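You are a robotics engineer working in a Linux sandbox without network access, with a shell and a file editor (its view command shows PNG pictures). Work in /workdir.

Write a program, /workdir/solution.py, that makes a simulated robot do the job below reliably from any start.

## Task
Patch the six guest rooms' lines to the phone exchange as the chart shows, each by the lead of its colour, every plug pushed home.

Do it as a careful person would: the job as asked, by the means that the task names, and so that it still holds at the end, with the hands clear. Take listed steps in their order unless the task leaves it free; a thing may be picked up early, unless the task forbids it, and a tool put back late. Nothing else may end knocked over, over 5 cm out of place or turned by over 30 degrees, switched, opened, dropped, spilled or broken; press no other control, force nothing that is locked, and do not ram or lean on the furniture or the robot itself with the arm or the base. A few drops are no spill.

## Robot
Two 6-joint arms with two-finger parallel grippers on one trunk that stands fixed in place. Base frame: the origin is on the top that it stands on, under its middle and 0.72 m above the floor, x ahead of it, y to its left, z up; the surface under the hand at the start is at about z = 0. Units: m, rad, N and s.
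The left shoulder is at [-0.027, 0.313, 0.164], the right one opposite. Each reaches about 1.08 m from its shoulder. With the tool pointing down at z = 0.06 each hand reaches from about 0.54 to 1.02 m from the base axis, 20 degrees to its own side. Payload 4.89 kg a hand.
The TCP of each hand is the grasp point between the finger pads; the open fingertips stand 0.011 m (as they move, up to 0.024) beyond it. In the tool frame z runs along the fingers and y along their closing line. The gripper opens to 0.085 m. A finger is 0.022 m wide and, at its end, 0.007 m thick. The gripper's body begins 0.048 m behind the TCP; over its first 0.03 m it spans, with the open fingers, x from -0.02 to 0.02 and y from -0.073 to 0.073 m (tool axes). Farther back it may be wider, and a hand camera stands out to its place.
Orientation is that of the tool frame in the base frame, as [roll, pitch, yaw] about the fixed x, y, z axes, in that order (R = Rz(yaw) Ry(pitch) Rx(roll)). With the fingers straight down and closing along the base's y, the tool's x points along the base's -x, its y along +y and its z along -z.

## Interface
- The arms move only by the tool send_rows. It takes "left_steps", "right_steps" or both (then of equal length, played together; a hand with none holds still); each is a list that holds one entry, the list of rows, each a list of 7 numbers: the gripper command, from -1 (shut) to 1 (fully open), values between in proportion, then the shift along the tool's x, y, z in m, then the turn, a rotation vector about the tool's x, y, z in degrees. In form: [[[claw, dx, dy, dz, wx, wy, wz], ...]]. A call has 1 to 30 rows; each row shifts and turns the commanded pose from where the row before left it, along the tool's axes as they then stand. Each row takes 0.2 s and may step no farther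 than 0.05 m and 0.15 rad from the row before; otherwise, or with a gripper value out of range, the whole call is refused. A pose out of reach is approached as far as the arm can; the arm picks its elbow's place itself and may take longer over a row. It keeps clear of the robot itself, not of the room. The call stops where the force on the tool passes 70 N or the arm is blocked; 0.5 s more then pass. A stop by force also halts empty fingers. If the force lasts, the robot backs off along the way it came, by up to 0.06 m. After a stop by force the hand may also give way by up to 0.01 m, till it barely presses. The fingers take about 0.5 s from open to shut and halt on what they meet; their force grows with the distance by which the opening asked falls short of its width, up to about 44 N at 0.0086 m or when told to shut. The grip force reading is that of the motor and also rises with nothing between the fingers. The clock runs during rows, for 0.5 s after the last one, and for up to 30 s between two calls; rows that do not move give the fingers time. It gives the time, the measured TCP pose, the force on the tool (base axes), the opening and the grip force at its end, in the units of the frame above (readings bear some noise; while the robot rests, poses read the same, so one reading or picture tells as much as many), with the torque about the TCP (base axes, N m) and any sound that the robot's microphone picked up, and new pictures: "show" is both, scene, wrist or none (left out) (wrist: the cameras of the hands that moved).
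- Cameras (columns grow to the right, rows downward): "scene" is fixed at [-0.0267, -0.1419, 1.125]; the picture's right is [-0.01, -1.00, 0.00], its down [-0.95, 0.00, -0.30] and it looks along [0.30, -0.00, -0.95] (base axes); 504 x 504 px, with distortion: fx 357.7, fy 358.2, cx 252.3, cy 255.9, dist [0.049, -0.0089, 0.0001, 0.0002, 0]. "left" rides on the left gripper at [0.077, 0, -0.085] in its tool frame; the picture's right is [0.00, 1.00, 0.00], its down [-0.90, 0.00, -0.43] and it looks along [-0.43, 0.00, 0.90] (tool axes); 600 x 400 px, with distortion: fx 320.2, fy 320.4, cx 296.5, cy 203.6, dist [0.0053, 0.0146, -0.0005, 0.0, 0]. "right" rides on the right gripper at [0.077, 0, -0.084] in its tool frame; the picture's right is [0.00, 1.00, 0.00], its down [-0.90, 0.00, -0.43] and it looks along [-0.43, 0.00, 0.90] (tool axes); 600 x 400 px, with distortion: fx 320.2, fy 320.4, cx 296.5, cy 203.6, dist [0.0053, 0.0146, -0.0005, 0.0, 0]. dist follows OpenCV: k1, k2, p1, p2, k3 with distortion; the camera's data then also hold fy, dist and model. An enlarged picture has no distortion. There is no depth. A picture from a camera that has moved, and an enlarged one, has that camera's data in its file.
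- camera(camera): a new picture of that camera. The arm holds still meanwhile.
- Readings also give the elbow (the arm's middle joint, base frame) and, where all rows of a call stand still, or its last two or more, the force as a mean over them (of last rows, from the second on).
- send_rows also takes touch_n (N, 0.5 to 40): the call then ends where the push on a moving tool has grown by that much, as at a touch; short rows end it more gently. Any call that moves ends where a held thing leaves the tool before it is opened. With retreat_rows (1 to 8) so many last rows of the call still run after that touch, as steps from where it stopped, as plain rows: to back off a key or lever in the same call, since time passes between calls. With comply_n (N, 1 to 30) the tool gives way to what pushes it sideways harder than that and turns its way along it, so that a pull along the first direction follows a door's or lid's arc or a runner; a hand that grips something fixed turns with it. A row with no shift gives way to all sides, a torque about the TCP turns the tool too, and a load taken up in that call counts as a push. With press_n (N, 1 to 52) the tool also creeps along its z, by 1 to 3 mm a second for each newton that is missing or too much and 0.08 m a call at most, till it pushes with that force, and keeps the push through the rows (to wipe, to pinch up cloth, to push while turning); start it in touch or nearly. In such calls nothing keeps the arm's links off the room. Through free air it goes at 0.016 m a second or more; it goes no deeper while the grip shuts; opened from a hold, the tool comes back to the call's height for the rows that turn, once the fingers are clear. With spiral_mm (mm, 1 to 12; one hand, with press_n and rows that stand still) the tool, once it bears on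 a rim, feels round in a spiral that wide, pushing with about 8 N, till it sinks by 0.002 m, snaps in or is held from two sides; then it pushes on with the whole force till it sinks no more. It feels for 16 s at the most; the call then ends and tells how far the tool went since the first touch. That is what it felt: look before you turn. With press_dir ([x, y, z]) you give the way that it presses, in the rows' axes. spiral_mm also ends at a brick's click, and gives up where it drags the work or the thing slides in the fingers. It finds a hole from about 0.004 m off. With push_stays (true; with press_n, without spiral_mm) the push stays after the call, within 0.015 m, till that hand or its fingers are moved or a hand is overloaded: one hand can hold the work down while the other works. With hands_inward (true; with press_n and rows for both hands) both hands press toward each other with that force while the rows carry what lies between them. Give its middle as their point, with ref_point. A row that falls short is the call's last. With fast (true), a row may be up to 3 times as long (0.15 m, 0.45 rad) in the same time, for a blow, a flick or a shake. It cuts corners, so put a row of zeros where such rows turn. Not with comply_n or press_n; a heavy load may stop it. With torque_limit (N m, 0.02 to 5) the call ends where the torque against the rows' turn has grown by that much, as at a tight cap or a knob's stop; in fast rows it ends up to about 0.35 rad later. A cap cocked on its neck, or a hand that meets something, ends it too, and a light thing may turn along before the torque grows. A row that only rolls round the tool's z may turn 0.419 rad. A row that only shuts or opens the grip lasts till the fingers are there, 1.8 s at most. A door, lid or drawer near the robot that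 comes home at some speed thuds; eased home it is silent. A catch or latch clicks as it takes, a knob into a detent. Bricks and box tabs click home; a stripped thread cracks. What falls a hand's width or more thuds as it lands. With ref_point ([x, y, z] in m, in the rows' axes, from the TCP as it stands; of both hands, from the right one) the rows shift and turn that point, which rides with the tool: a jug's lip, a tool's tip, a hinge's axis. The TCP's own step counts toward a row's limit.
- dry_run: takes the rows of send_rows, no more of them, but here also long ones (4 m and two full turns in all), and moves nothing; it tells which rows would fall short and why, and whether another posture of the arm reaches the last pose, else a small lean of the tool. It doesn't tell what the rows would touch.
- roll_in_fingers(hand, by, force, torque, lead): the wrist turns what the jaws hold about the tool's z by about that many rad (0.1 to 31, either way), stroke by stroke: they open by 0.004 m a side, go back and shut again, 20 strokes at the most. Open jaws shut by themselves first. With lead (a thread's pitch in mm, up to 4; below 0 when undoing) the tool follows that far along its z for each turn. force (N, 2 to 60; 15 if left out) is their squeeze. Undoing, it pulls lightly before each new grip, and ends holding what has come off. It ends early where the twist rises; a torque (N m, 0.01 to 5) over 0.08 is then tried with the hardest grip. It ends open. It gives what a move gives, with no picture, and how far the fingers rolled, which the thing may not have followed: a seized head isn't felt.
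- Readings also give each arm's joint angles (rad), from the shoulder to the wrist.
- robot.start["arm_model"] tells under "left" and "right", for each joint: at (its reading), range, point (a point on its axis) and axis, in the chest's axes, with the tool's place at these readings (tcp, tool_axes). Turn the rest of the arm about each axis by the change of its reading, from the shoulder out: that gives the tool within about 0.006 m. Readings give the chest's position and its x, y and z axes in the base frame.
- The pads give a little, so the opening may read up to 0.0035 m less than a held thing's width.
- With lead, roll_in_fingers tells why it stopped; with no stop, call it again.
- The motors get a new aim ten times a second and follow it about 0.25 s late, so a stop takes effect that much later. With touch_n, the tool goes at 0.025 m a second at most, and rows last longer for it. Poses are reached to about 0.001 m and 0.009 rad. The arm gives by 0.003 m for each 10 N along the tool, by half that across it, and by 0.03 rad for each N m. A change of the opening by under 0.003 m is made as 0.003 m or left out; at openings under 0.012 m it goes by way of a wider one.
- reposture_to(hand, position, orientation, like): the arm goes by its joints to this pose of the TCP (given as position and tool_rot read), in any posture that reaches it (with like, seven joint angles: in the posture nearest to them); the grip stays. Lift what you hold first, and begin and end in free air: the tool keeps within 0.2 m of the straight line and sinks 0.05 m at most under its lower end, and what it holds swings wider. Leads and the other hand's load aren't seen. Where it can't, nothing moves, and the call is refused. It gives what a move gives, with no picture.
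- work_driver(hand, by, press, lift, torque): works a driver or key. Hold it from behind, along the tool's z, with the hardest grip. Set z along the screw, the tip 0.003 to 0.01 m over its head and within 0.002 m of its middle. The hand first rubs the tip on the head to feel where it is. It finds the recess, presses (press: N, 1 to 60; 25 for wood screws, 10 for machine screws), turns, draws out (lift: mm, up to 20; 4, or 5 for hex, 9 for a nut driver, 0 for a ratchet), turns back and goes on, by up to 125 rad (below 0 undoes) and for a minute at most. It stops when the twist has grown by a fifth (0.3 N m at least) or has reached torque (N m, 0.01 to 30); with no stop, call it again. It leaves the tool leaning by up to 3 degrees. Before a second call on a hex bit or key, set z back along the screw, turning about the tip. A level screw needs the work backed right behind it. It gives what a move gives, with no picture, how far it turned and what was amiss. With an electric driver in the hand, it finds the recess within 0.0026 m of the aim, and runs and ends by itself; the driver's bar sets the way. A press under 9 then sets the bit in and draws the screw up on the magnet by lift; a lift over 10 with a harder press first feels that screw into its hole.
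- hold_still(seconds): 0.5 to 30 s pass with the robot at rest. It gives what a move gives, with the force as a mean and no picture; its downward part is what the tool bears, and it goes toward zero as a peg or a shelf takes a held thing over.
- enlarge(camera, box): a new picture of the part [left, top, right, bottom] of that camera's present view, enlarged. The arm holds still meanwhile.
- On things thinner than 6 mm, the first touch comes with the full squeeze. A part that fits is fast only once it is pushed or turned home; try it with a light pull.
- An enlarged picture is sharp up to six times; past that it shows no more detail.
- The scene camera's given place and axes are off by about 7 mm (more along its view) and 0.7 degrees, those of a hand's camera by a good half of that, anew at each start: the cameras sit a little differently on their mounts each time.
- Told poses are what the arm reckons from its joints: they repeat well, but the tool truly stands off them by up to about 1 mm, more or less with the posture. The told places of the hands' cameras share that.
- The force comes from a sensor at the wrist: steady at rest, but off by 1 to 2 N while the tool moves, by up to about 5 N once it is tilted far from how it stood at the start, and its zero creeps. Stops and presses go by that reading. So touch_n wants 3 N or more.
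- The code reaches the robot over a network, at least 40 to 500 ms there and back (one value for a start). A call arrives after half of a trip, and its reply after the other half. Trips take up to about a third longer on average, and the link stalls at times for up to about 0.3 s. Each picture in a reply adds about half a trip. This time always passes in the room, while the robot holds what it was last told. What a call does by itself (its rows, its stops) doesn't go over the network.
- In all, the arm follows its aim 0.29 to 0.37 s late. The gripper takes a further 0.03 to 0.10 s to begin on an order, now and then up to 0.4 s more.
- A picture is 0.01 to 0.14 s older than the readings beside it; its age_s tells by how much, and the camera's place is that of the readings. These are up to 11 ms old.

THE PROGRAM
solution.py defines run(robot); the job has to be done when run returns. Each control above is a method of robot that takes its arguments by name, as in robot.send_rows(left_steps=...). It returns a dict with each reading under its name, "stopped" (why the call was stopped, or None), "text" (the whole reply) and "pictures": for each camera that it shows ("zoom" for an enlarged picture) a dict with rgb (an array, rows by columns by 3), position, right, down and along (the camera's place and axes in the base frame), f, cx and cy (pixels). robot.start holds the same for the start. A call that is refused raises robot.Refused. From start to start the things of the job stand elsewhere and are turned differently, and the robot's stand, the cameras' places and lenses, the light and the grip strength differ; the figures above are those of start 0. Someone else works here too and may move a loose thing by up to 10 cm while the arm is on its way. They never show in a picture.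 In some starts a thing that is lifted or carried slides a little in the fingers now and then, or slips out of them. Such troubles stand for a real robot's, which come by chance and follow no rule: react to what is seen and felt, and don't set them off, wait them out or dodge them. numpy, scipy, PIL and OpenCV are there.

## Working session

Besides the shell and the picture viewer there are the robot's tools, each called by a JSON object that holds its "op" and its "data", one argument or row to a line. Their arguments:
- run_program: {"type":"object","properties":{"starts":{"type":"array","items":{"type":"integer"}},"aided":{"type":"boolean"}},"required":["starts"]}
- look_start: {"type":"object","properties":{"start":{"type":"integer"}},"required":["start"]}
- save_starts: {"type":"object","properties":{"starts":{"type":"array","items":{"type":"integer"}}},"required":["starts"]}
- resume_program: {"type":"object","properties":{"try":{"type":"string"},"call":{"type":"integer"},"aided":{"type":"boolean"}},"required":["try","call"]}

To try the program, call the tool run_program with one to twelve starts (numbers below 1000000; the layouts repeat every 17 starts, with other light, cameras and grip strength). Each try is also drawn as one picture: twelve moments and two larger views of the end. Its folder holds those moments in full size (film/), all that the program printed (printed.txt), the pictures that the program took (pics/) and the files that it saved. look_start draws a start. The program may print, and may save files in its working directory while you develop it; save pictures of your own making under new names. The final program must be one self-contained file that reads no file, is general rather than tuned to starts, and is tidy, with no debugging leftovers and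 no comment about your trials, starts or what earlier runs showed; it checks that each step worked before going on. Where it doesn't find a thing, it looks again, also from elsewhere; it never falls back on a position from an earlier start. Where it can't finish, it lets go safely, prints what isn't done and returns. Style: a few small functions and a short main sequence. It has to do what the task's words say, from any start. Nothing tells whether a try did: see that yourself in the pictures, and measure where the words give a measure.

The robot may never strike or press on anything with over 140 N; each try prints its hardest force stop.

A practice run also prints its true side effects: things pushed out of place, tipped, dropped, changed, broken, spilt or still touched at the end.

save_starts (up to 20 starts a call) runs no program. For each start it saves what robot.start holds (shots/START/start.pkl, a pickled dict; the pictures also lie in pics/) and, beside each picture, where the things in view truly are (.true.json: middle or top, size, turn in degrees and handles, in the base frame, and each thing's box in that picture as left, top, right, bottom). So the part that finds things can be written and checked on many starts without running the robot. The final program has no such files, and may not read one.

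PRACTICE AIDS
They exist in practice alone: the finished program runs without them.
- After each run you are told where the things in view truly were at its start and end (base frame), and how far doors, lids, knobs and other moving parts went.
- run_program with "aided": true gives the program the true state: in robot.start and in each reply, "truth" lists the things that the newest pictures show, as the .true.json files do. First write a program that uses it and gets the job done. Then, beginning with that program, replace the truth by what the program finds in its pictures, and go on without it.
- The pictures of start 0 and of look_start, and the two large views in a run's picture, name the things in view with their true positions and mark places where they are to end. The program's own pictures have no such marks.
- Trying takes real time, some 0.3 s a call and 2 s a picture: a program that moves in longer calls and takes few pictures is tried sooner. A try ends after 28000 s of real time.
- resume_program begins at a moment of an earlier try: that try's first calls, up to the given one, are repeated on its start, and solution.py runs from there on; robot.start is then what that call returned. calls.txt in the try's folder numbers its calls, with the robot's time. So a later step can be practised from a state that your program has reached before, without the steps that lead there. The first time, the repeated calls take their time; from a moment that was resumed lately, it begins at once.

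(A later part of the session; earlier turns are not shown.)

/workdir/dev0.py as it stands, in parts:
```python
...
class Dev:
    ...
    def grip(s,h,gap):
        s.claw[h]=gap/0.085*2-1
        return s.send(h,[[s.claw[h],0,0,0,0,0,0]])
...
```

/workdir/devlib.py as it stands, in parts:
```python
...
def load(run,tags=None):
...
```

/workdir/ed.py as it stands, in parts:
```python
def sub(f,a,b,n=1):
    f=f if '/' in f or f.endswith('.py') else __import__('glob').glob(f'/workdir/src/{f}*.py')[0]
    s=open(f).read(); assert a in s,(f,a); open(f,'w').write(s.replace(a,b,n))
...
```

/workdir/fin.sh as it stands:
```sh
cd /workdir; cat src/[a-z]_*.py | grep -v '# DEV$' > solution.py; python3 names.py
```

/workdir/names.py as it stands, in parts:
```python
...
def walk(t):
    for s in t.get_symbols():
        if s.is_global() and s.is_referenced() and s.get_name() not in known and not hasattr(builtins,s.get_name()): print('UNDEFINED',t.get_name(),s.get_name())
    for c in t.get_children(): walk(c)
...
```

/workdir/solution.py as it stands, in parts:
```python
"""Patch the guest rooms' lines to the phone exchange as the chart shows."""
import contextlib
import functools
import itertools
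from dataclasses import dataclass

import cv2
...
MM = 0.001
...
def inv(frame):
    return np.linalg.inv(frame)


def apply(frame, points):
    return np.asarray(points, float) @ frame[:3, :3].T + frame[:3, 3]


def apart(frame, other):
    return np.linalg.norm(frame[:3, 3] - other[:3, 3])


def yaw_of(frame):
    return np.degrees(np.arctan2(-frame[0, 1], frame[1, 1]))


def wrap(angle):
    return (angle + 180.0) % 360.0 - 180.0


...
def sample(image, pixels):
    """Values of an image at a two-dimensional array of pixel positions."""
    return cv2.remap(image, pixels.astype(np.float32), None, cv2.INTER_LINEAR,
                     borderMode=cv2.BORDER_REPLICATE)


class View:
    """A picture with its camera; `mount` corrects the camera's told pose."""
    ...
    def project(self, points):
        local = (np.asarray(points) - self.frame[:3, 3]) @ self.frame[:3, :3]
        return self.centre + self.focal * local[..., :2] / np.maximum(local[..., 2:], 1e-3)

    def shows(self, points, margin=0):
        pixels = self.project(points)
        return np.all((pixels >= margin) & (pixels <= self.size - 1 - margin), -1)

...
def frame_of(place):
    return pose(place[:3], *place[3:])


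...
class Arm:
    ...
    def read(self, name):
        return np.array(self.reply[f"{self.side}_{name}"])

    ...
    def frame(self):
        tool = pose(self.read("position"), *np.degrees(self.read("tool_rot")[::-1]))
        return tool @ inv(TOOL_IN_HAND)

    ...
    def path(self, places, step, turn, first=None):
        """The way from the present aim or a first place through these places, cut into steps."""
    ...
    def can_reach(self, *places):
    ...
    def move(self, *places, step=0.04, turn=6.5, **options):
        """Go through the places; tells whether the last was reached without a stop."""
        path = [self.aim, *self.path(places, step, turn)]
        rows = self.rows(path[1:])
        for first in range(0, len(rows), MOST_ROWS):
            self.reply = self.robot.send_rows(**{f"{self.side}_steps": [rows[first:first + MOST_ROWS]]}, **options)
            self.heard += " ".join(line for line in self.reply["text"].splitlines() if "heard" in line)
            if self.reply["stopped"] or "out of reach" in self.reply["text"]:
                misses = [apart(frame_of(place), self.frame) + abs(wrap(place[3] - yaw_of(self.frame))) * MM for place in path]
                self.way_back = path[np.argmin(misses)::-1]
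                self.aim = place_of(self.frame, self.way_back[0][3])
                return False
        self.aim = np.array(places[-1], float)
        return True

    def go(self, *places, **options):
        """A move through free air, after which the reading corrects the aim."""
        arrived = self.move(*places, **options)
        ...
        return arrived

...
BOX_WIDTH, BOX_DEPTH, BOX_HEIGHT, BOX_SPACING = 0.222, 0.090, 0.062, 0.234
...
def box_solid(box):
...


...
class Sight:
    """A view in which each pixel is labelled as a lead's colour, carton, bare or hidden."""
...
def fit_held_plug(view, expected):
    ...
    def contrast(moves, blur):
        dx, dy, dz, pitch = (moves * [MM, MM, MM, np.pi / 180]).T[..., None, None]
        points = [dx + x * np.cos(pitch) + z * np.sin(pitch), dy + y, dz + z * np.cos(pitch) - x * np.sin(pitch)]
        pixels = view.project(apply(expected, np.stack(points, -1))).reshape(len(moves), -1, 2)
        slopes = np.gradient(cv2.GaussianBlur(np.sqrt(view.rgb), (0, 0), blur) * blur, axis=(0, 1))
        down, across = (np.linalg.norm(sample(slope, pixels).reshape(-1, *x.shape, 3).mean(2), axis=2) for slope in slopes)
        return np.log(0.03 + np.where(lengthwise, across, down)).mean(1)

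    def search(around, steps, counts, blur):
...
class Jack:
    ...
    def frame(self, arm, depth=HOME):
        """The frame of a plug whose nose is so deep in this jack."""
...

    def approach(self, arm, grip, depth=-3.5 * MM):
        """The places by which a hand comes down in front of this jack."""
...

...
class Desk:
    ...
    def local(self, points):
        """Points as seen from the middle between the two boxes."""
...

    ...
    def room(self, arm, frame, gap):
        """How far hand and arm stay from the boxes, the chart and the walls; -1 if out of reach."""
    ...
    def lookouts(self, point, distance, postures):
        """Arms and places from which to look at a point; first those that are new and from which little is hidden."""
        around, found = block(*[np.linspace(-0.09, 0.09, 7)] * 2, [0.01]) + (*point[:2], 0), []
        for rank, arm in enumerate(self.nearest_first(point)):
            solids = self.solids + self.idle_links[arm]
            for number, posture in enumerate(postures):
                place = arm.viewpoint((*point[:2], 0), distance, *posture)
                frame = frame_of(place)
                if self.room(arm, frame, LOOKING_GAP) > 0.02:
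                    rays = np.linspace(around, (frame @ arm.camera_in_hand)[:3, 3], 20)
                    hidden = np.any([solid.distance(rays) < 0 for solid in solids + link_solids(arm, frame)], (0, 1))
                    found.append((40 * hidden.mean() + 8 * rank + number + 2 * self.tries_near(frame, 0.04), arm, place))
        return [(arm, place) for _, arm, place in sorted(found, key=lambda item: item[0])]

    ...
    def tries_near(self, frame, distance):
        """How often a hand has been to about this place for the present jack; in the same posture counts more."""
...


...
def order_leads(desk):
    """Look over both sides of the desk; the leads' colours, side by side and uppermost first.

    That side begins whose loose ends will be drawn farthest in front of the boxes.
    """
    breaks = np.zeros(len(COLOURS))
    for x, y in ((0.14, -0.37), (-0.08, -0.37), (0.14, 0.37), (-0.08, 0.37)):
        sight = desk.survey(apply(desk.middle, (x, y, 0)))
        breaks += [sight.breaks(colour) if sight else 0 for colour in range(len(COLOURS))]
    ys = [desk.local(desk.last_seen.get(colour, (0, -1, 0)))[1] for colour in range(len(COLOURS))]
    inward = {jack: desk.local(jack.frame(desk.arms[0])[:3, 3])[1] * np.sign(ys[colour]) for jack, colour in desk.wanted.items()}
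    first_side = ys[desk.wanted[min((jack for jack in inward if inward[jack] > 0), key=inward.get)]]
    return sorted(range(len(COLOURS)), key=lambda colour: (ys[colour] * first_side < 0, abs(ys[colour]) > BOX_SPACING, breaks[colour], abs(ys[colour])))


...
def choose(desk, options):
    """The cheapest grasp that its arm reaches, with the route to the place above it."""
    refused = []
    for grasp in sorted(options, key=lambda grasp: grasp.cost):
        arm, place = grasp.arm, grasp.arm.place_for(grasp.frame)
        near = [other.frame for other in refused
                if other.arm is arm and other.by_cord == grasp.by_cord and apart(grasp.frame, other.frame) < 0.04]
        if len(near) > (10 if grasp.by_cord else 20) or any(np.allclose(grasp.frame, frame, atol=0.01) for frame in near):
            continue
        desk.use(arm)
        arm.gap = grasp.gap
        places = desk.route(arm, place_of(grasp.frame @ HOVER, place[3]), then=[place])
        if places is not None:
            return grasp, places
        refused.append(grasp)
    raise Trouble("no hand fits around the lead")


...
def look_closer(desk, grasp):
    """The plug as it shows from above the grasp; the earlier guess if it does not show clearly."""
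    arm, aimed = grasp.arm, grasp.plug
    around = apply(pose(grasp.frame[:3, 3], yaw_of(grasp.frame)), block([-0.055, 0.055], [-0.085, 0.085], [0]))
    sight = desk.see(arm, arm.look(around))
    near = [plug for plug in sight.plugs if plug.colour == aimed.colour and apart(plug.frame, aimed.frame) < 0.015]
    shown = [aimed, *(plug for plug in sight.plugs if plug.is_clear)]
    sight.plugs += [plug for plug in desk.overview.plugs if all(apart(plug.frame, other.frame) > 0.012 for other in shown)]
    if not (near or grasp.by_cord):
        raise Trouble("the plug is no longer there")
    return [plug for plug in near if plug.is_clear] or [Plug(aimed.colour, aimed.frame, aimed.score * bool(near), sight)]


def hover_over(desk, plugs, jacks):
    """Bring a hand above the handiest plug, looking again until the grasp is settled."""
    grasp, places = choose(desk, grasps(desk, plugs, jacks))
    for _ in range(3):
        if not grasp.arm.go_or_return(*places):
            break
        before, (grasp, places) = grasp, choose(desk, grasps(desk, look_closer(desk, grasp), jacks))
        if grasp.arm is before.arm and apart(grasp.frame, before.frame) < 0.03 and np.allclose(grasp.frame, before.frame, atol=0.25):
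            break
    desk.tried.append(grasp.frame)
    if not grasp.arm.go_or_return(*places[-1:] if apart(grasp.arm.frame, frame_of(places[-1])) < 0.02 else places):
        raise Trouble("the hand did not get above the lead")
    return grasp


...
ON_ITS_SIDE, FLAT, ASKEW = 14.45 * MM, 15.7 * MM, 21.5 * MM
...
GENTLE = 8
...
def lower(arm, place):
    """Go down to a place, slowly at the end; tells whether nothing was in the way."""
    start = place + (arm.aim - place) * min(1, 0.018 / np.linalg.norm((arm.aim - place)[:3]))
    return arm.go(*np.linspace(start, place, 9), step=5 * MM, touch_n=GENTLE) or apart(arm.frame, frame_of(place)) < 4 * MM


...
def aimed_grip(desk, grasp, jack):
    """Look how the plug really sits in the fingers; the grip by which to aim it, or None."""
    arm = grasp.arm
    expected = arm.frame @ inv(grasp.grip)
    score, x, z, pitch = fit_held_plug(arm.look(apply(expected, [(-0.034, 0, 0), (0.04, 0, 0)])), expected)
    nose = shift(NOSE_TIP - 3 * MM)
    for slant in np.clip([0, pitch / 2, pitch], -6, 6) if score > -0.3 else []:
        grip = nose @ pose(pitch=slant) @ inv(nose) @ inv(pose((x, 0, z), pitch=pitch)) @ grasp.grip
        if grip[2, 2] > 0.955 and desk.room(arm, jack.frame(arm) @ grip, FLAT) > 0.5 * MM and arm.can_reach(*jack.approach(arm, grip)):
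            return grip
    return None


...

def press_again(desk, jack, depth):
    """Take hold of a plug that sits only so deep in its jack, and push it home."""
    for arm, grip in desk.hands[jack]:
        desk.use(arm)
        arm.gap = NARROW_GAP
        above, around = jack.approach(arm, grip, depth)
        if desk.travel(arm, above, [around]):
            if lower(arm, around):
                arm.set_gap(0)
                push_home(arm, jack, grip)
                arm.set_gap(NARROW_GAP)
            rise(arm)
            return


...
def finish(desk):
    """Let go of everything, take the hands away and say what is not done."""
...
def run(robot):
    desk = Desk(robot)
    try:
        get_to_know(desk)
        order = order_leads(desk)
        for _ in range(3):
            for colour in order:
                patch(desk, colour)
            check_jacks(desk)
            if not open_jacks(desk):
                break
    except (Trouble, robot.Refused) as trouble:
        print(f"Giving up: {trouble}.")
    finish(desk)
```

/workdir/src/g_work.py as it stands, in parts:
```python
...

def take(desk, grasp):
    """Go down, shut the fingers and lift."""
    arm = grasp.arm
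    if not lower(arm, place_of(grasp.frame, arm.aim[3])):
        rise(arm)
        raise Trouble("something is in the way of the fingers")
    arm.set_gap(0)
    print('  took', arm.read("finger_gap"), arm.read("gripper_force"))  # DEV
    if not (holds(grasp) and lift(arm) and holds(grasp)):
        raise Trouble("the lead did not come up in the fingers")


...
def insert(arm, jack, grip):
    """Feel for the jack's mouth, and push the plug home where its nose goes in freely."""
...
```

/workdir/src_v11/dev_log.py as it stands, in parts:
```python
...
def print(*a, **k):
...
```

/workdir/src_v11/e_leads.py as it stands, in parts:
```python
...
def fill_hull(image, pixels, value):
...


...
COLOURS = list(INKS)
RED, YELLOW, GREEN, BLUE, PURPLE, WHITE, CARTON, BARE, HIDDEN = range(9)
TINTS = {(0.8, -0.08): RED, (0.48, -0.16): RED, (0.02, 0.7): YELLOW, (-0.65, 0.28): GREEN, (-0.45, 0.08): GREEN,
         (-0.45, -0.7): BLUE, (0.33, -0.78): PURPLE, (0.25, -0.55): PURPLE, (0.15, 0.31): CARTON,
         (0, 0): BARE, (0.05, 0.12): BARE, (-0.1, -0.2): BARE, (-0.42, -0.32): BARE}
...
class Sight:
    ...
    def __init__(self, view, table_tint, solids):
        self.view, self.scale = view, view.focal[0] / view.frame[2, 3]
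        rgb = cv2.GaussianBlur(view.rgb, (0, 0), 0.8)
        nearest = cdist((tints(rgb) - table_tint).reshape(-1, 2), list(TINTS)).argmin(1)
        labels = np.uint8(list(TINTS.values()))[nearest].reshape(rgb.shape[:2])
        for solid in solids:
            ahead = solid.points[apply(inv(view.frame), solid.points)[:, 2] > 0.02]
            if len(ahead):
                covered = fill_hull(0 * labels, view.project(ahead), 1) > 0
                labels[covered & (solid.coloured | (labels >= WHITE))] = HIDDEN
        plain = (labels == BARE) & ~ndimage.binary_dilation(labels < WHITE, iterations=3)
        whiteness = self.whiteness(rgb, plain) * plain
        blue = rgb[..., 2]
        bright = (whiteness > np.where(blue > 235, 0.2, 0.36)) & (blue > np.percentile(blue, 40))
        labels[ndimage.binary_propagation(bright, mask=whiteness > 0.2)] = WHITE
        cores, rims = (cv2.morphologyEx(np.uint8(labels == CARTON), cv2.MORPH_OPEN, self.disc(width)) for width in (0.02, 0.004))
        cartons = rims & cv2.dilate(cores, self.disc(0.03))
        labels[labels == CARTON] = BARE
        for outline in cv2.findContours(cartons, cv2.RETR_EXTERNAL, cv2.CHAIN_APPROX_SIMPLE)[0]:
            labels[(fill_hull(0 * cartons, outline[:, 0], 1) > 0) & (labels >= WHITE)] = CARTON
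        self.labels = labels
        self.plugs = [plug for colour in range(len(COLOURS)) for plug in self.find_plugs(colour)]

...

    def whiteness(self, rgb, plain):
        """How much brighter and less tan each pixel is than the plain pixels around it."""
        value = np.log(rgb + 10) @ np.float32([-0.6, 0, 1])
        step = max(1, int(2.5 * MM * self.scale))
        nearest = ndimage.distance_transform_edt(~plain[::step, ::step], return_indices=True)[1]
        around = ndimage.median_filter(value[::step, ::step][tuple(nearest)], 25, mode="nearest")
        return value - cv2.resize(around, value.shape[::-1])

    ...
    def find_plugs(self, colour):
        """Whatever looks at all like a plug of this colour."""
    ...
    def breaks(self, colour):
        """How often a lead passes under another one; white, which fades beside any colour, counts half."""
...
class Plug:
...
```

```bash
cd /workdir && cat > /tmp/e.py <<'EOF'
from ed import *
sub('a_', '''"""Patch the guest rooms' lines to the phone exchange as the chart shows."""''',
'''"""Patch the guest rooms' lines to the phone exchange as the chart shows.

The hand cameras find the jack boxes, calibrate themselves on the jacks and read the chart. Then each
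plug is found by its colour, taken, measured in the fingers and pushed into its jack until it snaps in.
A plug that lies badly is first laid down anew. At the end the jacks are inspected from above.
"""''')
sub('b_', '''                misses = [apart(frame_of(place), self.frame) + abs(wrap(place[3] - yaw_of(self.frame))) * MM for place in path]
''', '''                misses = [apart(frame_of(place), self.frame) + abs(wrap(place[3] - yaw_of(self.frame))) * MM
                          for place in path]
''')
sub('e_leads.py'.join(['src/','']), '''        cores, rims = (cv2.morphologyEx(np.uint8(labels == CARTON), cv2.MORPH_OPEN, self.disc(width)) for width in (0.02, 0.004))
        cartons = rims & cv2.dilate(cores, self.disc(0.03))
        labels[labels == CARTON] = BARE
        for outline in cv2.findContours(cartons, cv2.RETR_EXTERNAL, cv2.CHAIN_APPROX_SIMPLE)[0]:
            labels[(fill_hull(0 * cartons, outline[:, 0], 1) > 0) & (labels >= WHITE)] = CARTON
        self.labels = labels
''', '''CUT
''')
s=open('src/e_leads.py').read()
i=s.index("        labels = np.uint8(list(TINTS.values()))"); j=s.index("    def whiteness(self, rgb, plain):")
s=s[:i]+'''        self.labels = np.uint8(list(TINTS.values()))[nearest].reshape(rgb.shape[:2])
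        self.mark_hidden(solids)
        self.mark_white(rgb)
        self.mark_cartons()
        self.plugs = [plug for colour in range(len(COLOURS)) for plug in self.find_plugs(colour)]

    def disc(self, width):
        return cv2.getStructuringElement(cv2.MORPH_ELLIPSE, (int(width * self.scale) | 1,) * 2)

    def mark_hidden(self, solids):
        for solid in solids:
            ahead = solid.points[apply(inv(self.view.frame), solid.points)[:, 2] > 0.02]
            if len(ahead):
                covered = fill_hull(0 * self.labels, self.view.project(ahead), 1) > 0
                self.labels[covered & (solid.coloured | (self.labels >= WHITE))] = HIDDEN

    def mark_white(self, rgb):
        plain = (self.labels == BARE) & ~ndimage.binary_dilation(self.labels < WHITE, iterations=3)
        whiteness = self.whiteness(rgb, plain) * plain
        blue = rgb[..., 2]
        bright = (whiteness > np.where(blue > 235, 0.2, 0.36)) & (blue > np.percentile(blue, 40))
        self.labels[ndimage.binary_propagation(bright, mask=whiteness > 0.2)] = WHITE

    def mark_cartons(self):
        """Keep only the large patches of carton colour, and fill their outlines."""
        brown = self.labels == CARTON
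        cores, rims = (cv2.morphologyEx(np.uint8(brown), cv2.MORPH_OPEN, self.disc(width)) for width in (0.02, 0.004))
        cartons = rims & cv2.dilate(cores, self.disc(0.03))
        self.labels[brown] = BARE
        for outline in cv2.findContours(cartons, cv2.RETR_EXTERNAL, cv2.CHAIN_APPROX_SIMPLE)[0]:
            self.labels[(fill_hull(0 * cartons, outline[:, 0], 1) > 0) & (self.labels >= WHITE)] = CARTON

'''+s[j:]
open('src/e_leads.py','w').write(s)
sub('e_leadz', '''        down, across = (np.linalg.norm(sample(slope, pixels).reshape(-1, *x.shape, 3).mean(2), axis=2) for slope in slopes)
''', '''        down, across = (np.linalg.norm(sample(slope, pixels).reshape(-1, *x.shape, 3).mean(2), axis=2)
                        for slope in slopes)
''')
sub('f_', '''                    found.append((40 * hidden.mean() + 8 * rank + number + 2 * self.tries_near(frame, 0.04), arm, place))
''', '''                    cost = 40 * hidden.mean() + 8 * rank + number + 2 * self.tries_near(frame, 0.04)
                    found.append((cost, arm, place))
''')
sub('f_', '''    inward = {jack: desk.local(jack.frame(desk.arms[0])[:3, 3])[1] * np.sign(ys[colour]) for jack, colour in desk.wanted.items()}
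''', '''    inward = {jack: desk.local(jack.frame(desk.arms[0])[:3, 3])[1] * np.sign(ys[colour])
              for jack, colour in desk.wanted.items()}
''')
sub('f_', '''    return sorted(range(len(COLOURS)), key=lambda colour: (ys[colour] * first_side < 0, abs(ys[colour]) > BOX_SPACING, breaks[colour], abs(ys[colour])))
''', '''    ranks = [(y * first_side < 0, abs(y) > BOX_SPACING, count, abs(y)) for y, count in zip(ys, breaks)]
    return sorted(range(len(COLOURS)), key=lambda colour: ranks[colour])
''')
sub('g_', '''        if len(near) > (10 if grasp.by_cord else 20) or any(np.allclose(grasp.frame, frame, atol=0.01) for frame in near):
''', '''        if (len(near) > (10 if grasp.by_cord else 20)
                or any(np.allclose(grasp.frame, frame, atol=0.01) for frame in near)):
''')
sub('g_', '''    sight.plugs += [plug for plug in desk.overview.plugs if all(apart(plug.frame, other.frame) > 0.012 for other in shown)]
''', '''    sight.plugs += [plug for plug in desk.overview.plugs
                    if all(apart(plug.frame, other.frame) > 0.012 for other in shown)]
''')
sub('g_', '''    return [plug for plug in near if plug.is_clear] or [Plug(aimed.colour, aimed.frame, aimed.score * bool(near), sight)]
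''', '''    guess = Plug(aimed.colour, aimed.frame, aimed.score * bool(near), sight)
    return [plug for plug in near if plug.is_clear] or [guess]
''')
sub('g_', '''        if grasp.arm is before.arm and apart(grasp.frame, before.frame) < 0.03 and np.allclose(grasp.frame, before.frame, atol=0.25):
''', '''        if (grasp.arm is before.arm and apart(grasp.frame, before.frame) < 0.03
                and np.allclose(grasp.frame, before.frame, atol=0.25)):
''')
sub('g_', '''    return arm.go(*np.linspace(start, place, 9), step=5 * MM, touch_n=GENTLE) or apart(arm.frame, frame_of(place)) < 4 * MM
''', '''    arrived = arm.go(*np.linspace(start, place, 9), step=5 * MM, touch_n=GENTLE)
    return arrived or apart(arm.frame, frame_of(place)) < 4 * MM
''')
sub('g_', '''        if grip[2, 2] > 0.955 and desk.room(arm, jack.frame(arm) @ grip, FLAT) > 0.5 * MM and arm.can_reach(*jack.approach(arm, grip)):
''', '''        if (grip[2, 2] > 0.955 and desk.room(arm, jack.frame(arm) @ grip, FLAT) > 0.5 * MM
                and arm.can_reach(*jack.approach(arm, grip))):
''')
sub('g_', '''        print(f"Giving up: {trouble}.")
    finish(desk)
''', '''        print(f"Giving up: {trouble}.")
    finally:
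        finish(desk)
''')
sub('g_', '''def press_again(desk, jack, depth):''', '''# ---------------------------------------------------------------- checking and finishing

def press_again(desk, jack, depth):''')
EOF
PYTHONPATH=. python3 /tmp/e.py; sh fin.sh; awk 'length>120{print FNR": "length": "$0}' solution.py; grep -n CUT solution.py; python3 -c "import solution"; sed -n '/^def connect/,$p' solution.py
python3 - <<'EOF'
import ast
t=ast.parse(open('/workdir/solution.py').read())
for f in ast.walk(t):
    if isinstance(f,ast.FunctionDef):
        st={n.id for n in ast.walk(f) if isinstance(n,ast.Name) and isinstance(n.ctx,ast.Store)}|{a.arg for a in f.args.args}
        ld={n.id for n in ast.walk(f) if isinstance(n,ast.Name) and isinstance(n.ctx,ast.Load)}
        if st-ld-{'_','self'}: print(f.name,st-ld)
        if f.end_lineno-f.lineno>25: print('long',f.name,f.end_lineno-f.lineno)
st={n.attr for n in ast.walk(t) if isinstance(n,ast.Attribute) and isinstance(n.ctx,ast.Store)}
ld={n.attr for n in ast.walk(t) if isinstance(n,ast.Attribute) and isinstance(n.ctx,ast.Load)}
print(st-ld)
EOF
```

```text
def connect(desk, colour, jacks):
    """Put a loose plug of this colour into one of the jacks, laying it down and taking it anew as needed."""
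    desk.tried, shapes = [], itertools.cycle(LEAD_SHAPES)
    for _ in range(12):
        plugs = []
        try:
            plugs = loose_plugs(desk, colour)
            desk.overview = plugs[0].sight
            grasp = hover_over(desk, plugs, jacks)
            take(desk, grasp)
            if grasp.jack in jacks[1:]:
                tow(desk, grasp)
            if grasp.jack and plug_in(desk, grasp):
                seat = grasp.jack.frame(grasp.arm)[:3, 3]
                trail = grasp.plug.frame[:3, 3] - seat
                desk.last_seen[colour] = seat + trail * min(1, 0.22 / np.linalg.norm(trail)) - [0.03, 0, 0]
                desk.seat(grasp.jack)
                return True
            if not hoist(desk, grasp):
                lay_down(desk, grasp, jacks, shapes)
        except Trouble as trouble:
            print(f"Trying the {COLOURS[colour]} lead again: {trouble}.")
            desk.tried += [plug.frame for plug in plugs]
            set_down(desk)
    return False


def patch(desk, colour):
    """Connect a lead's two ends, by preference first at the box on whose side it lies."""
    side = desk.local(desk.last_seen.get(colour, desk.middle[:3, 3]))[1]
    jacks = [jack for jack in ALL_JACKS[::1 if side > 0 else -1] if desk.wanted[jack] == colour and desk.hands[jack]]
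    while (empty := [jack for jack in jacks if jack not in desk.seated]) and connect(desk, colour, empty):
        pass


# ---------------------------------------------------------------- checking and finishing

def press_again(desk, jack, depth):
    """Take hold of a plug that sits only so deep in its jack, and push it home."""
    for arm, grip in desk.hands[jack]:
        desk.use(arm)
        arm.gap = NARROW_GAP
        above, around = jack.approach(arm, grip, depth)
        if desk.travel(arm, above, [around]):
            if lower(arm, around):
                arm.set_gap(0)
                push_home(arm, jack, grip)
                arm.set_gap(NARROW_GAP)
            rise(arm)
            return


def inspect(desk):
    """Look at the jacks from straight above; how deep the plug sits in each that has its colour."""
    depths = {}
    for box in (GUESTS, EXCHANGE):
        sight = desk.survey(apply(desk.arms[0].boxes[box], (-2 * MM, 0, 0)), 0.095, 0.3, STRAIGHT_DOWN)
        arm = next(iter(desk.working))
        for jack in [jack for jack in ALL_JACKS if jack.box == box]:
            seat = jack.frame(arm)
            if sight and sight.view.shows(apply(seat, [*BODY, *BOOT])).all():
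                plug = sight.fit_plug(desk.wanted[jack], seat[:3, 3], [yaw_of(seat)])
                x, y, _ = (inv(seat) @ plug.frame)[:3, 3]
                if plug.score > (0.15 if jack in desk.seated else 0.65) and abs(y) < 5 * MM:
                    depths[jack] = HOME + x
            elif jack in desk.seated:
                depths[jack] = HOME
    return depths


def check_jacks(desk):
    """Push in any plug that stands out, and note which jacks are served."""
    depths = inspect(desk)
    doubtful = [jack for jack in depths if depths[jack] < HOME - 2 * MM or jack not in desk.seated]
    for jack in doubtful:
        press_again(desk, jack, min(depths[jack], HOME))
    if doubtful:
        depths = inspect(desk)
    desk.seated.clear()
    desk.standing_out = [jack for jack in depths if depths[jack] < HOME - 3.5 * MM]
    for jack in depths:
        desk.seat(jack)


def open_jacks(desk):
    return [jack for jack in ALL_JACKS if jack not in desk.seated or jack in desk.standing_out]


def finish(desk):
    """Let go of everything, take the hands away and say what is not done."""
    set_down(desk)
    for arm in list(desk.working):
        with contextlib.suppress(Trouble):
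            desk.park(arm)
    for jack in open_jacks(desk):
        print(f"Not done: no plug is home in {jack}.")


def run(robot):
    desk = Desk(robot)
    try:
        get_to_know(desk)
        order = order_leads(desk)
        for _ in range(3):
            for colour in order:
                patch(desk, colour)
            check_jacks(desk)
            if not open_jacks(desk):
                break
    except (Trouble, robot.Refused) as trouble:
        print(f"Giving up: {trouble}.")
    finally:
        finish(desk)
take {'desk'}
set()
```

```bash
cd /workdir && sed -i 's/def take(desk, grasp):/def take(grasp):/; s/            take(desk, grasp)/            take(grasp)/' src/g_work.py && sh fin.sh && cat src_v11/[a-z]_*.py > /tmp/old.py && python3 - <<'EOF'
import sys,pickle,cv2,numpy as np
sys.path.insert(0,'/tmp'); import old, solution as new
f=open('runs/032_start131/log.pkl','rb'); k=0
while k<4:
    l=pickle.load(f)
    if 'pic' in l and l['tag']=='survey' and l.get('tint') is not None:
        p=dict(l['pic']); p['rgb']=cv2.imdecode(p['rgb'],1)
        a,b=[m.Sight(m.View(p,l['mount']),l['tint'],[m.box_solid(x) for x in l['boxes']]) for m in (old,new)]
        print((a.labels==b.labels).all(),len(a.plugs),len(b.plugs)); k+=1
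EOF
cp -r src src_v12; cp solution.py final_v12.py; rm -rf __pycache__
```

```text
True 3 3
True 2 2
True 7 7
True 5 5
```

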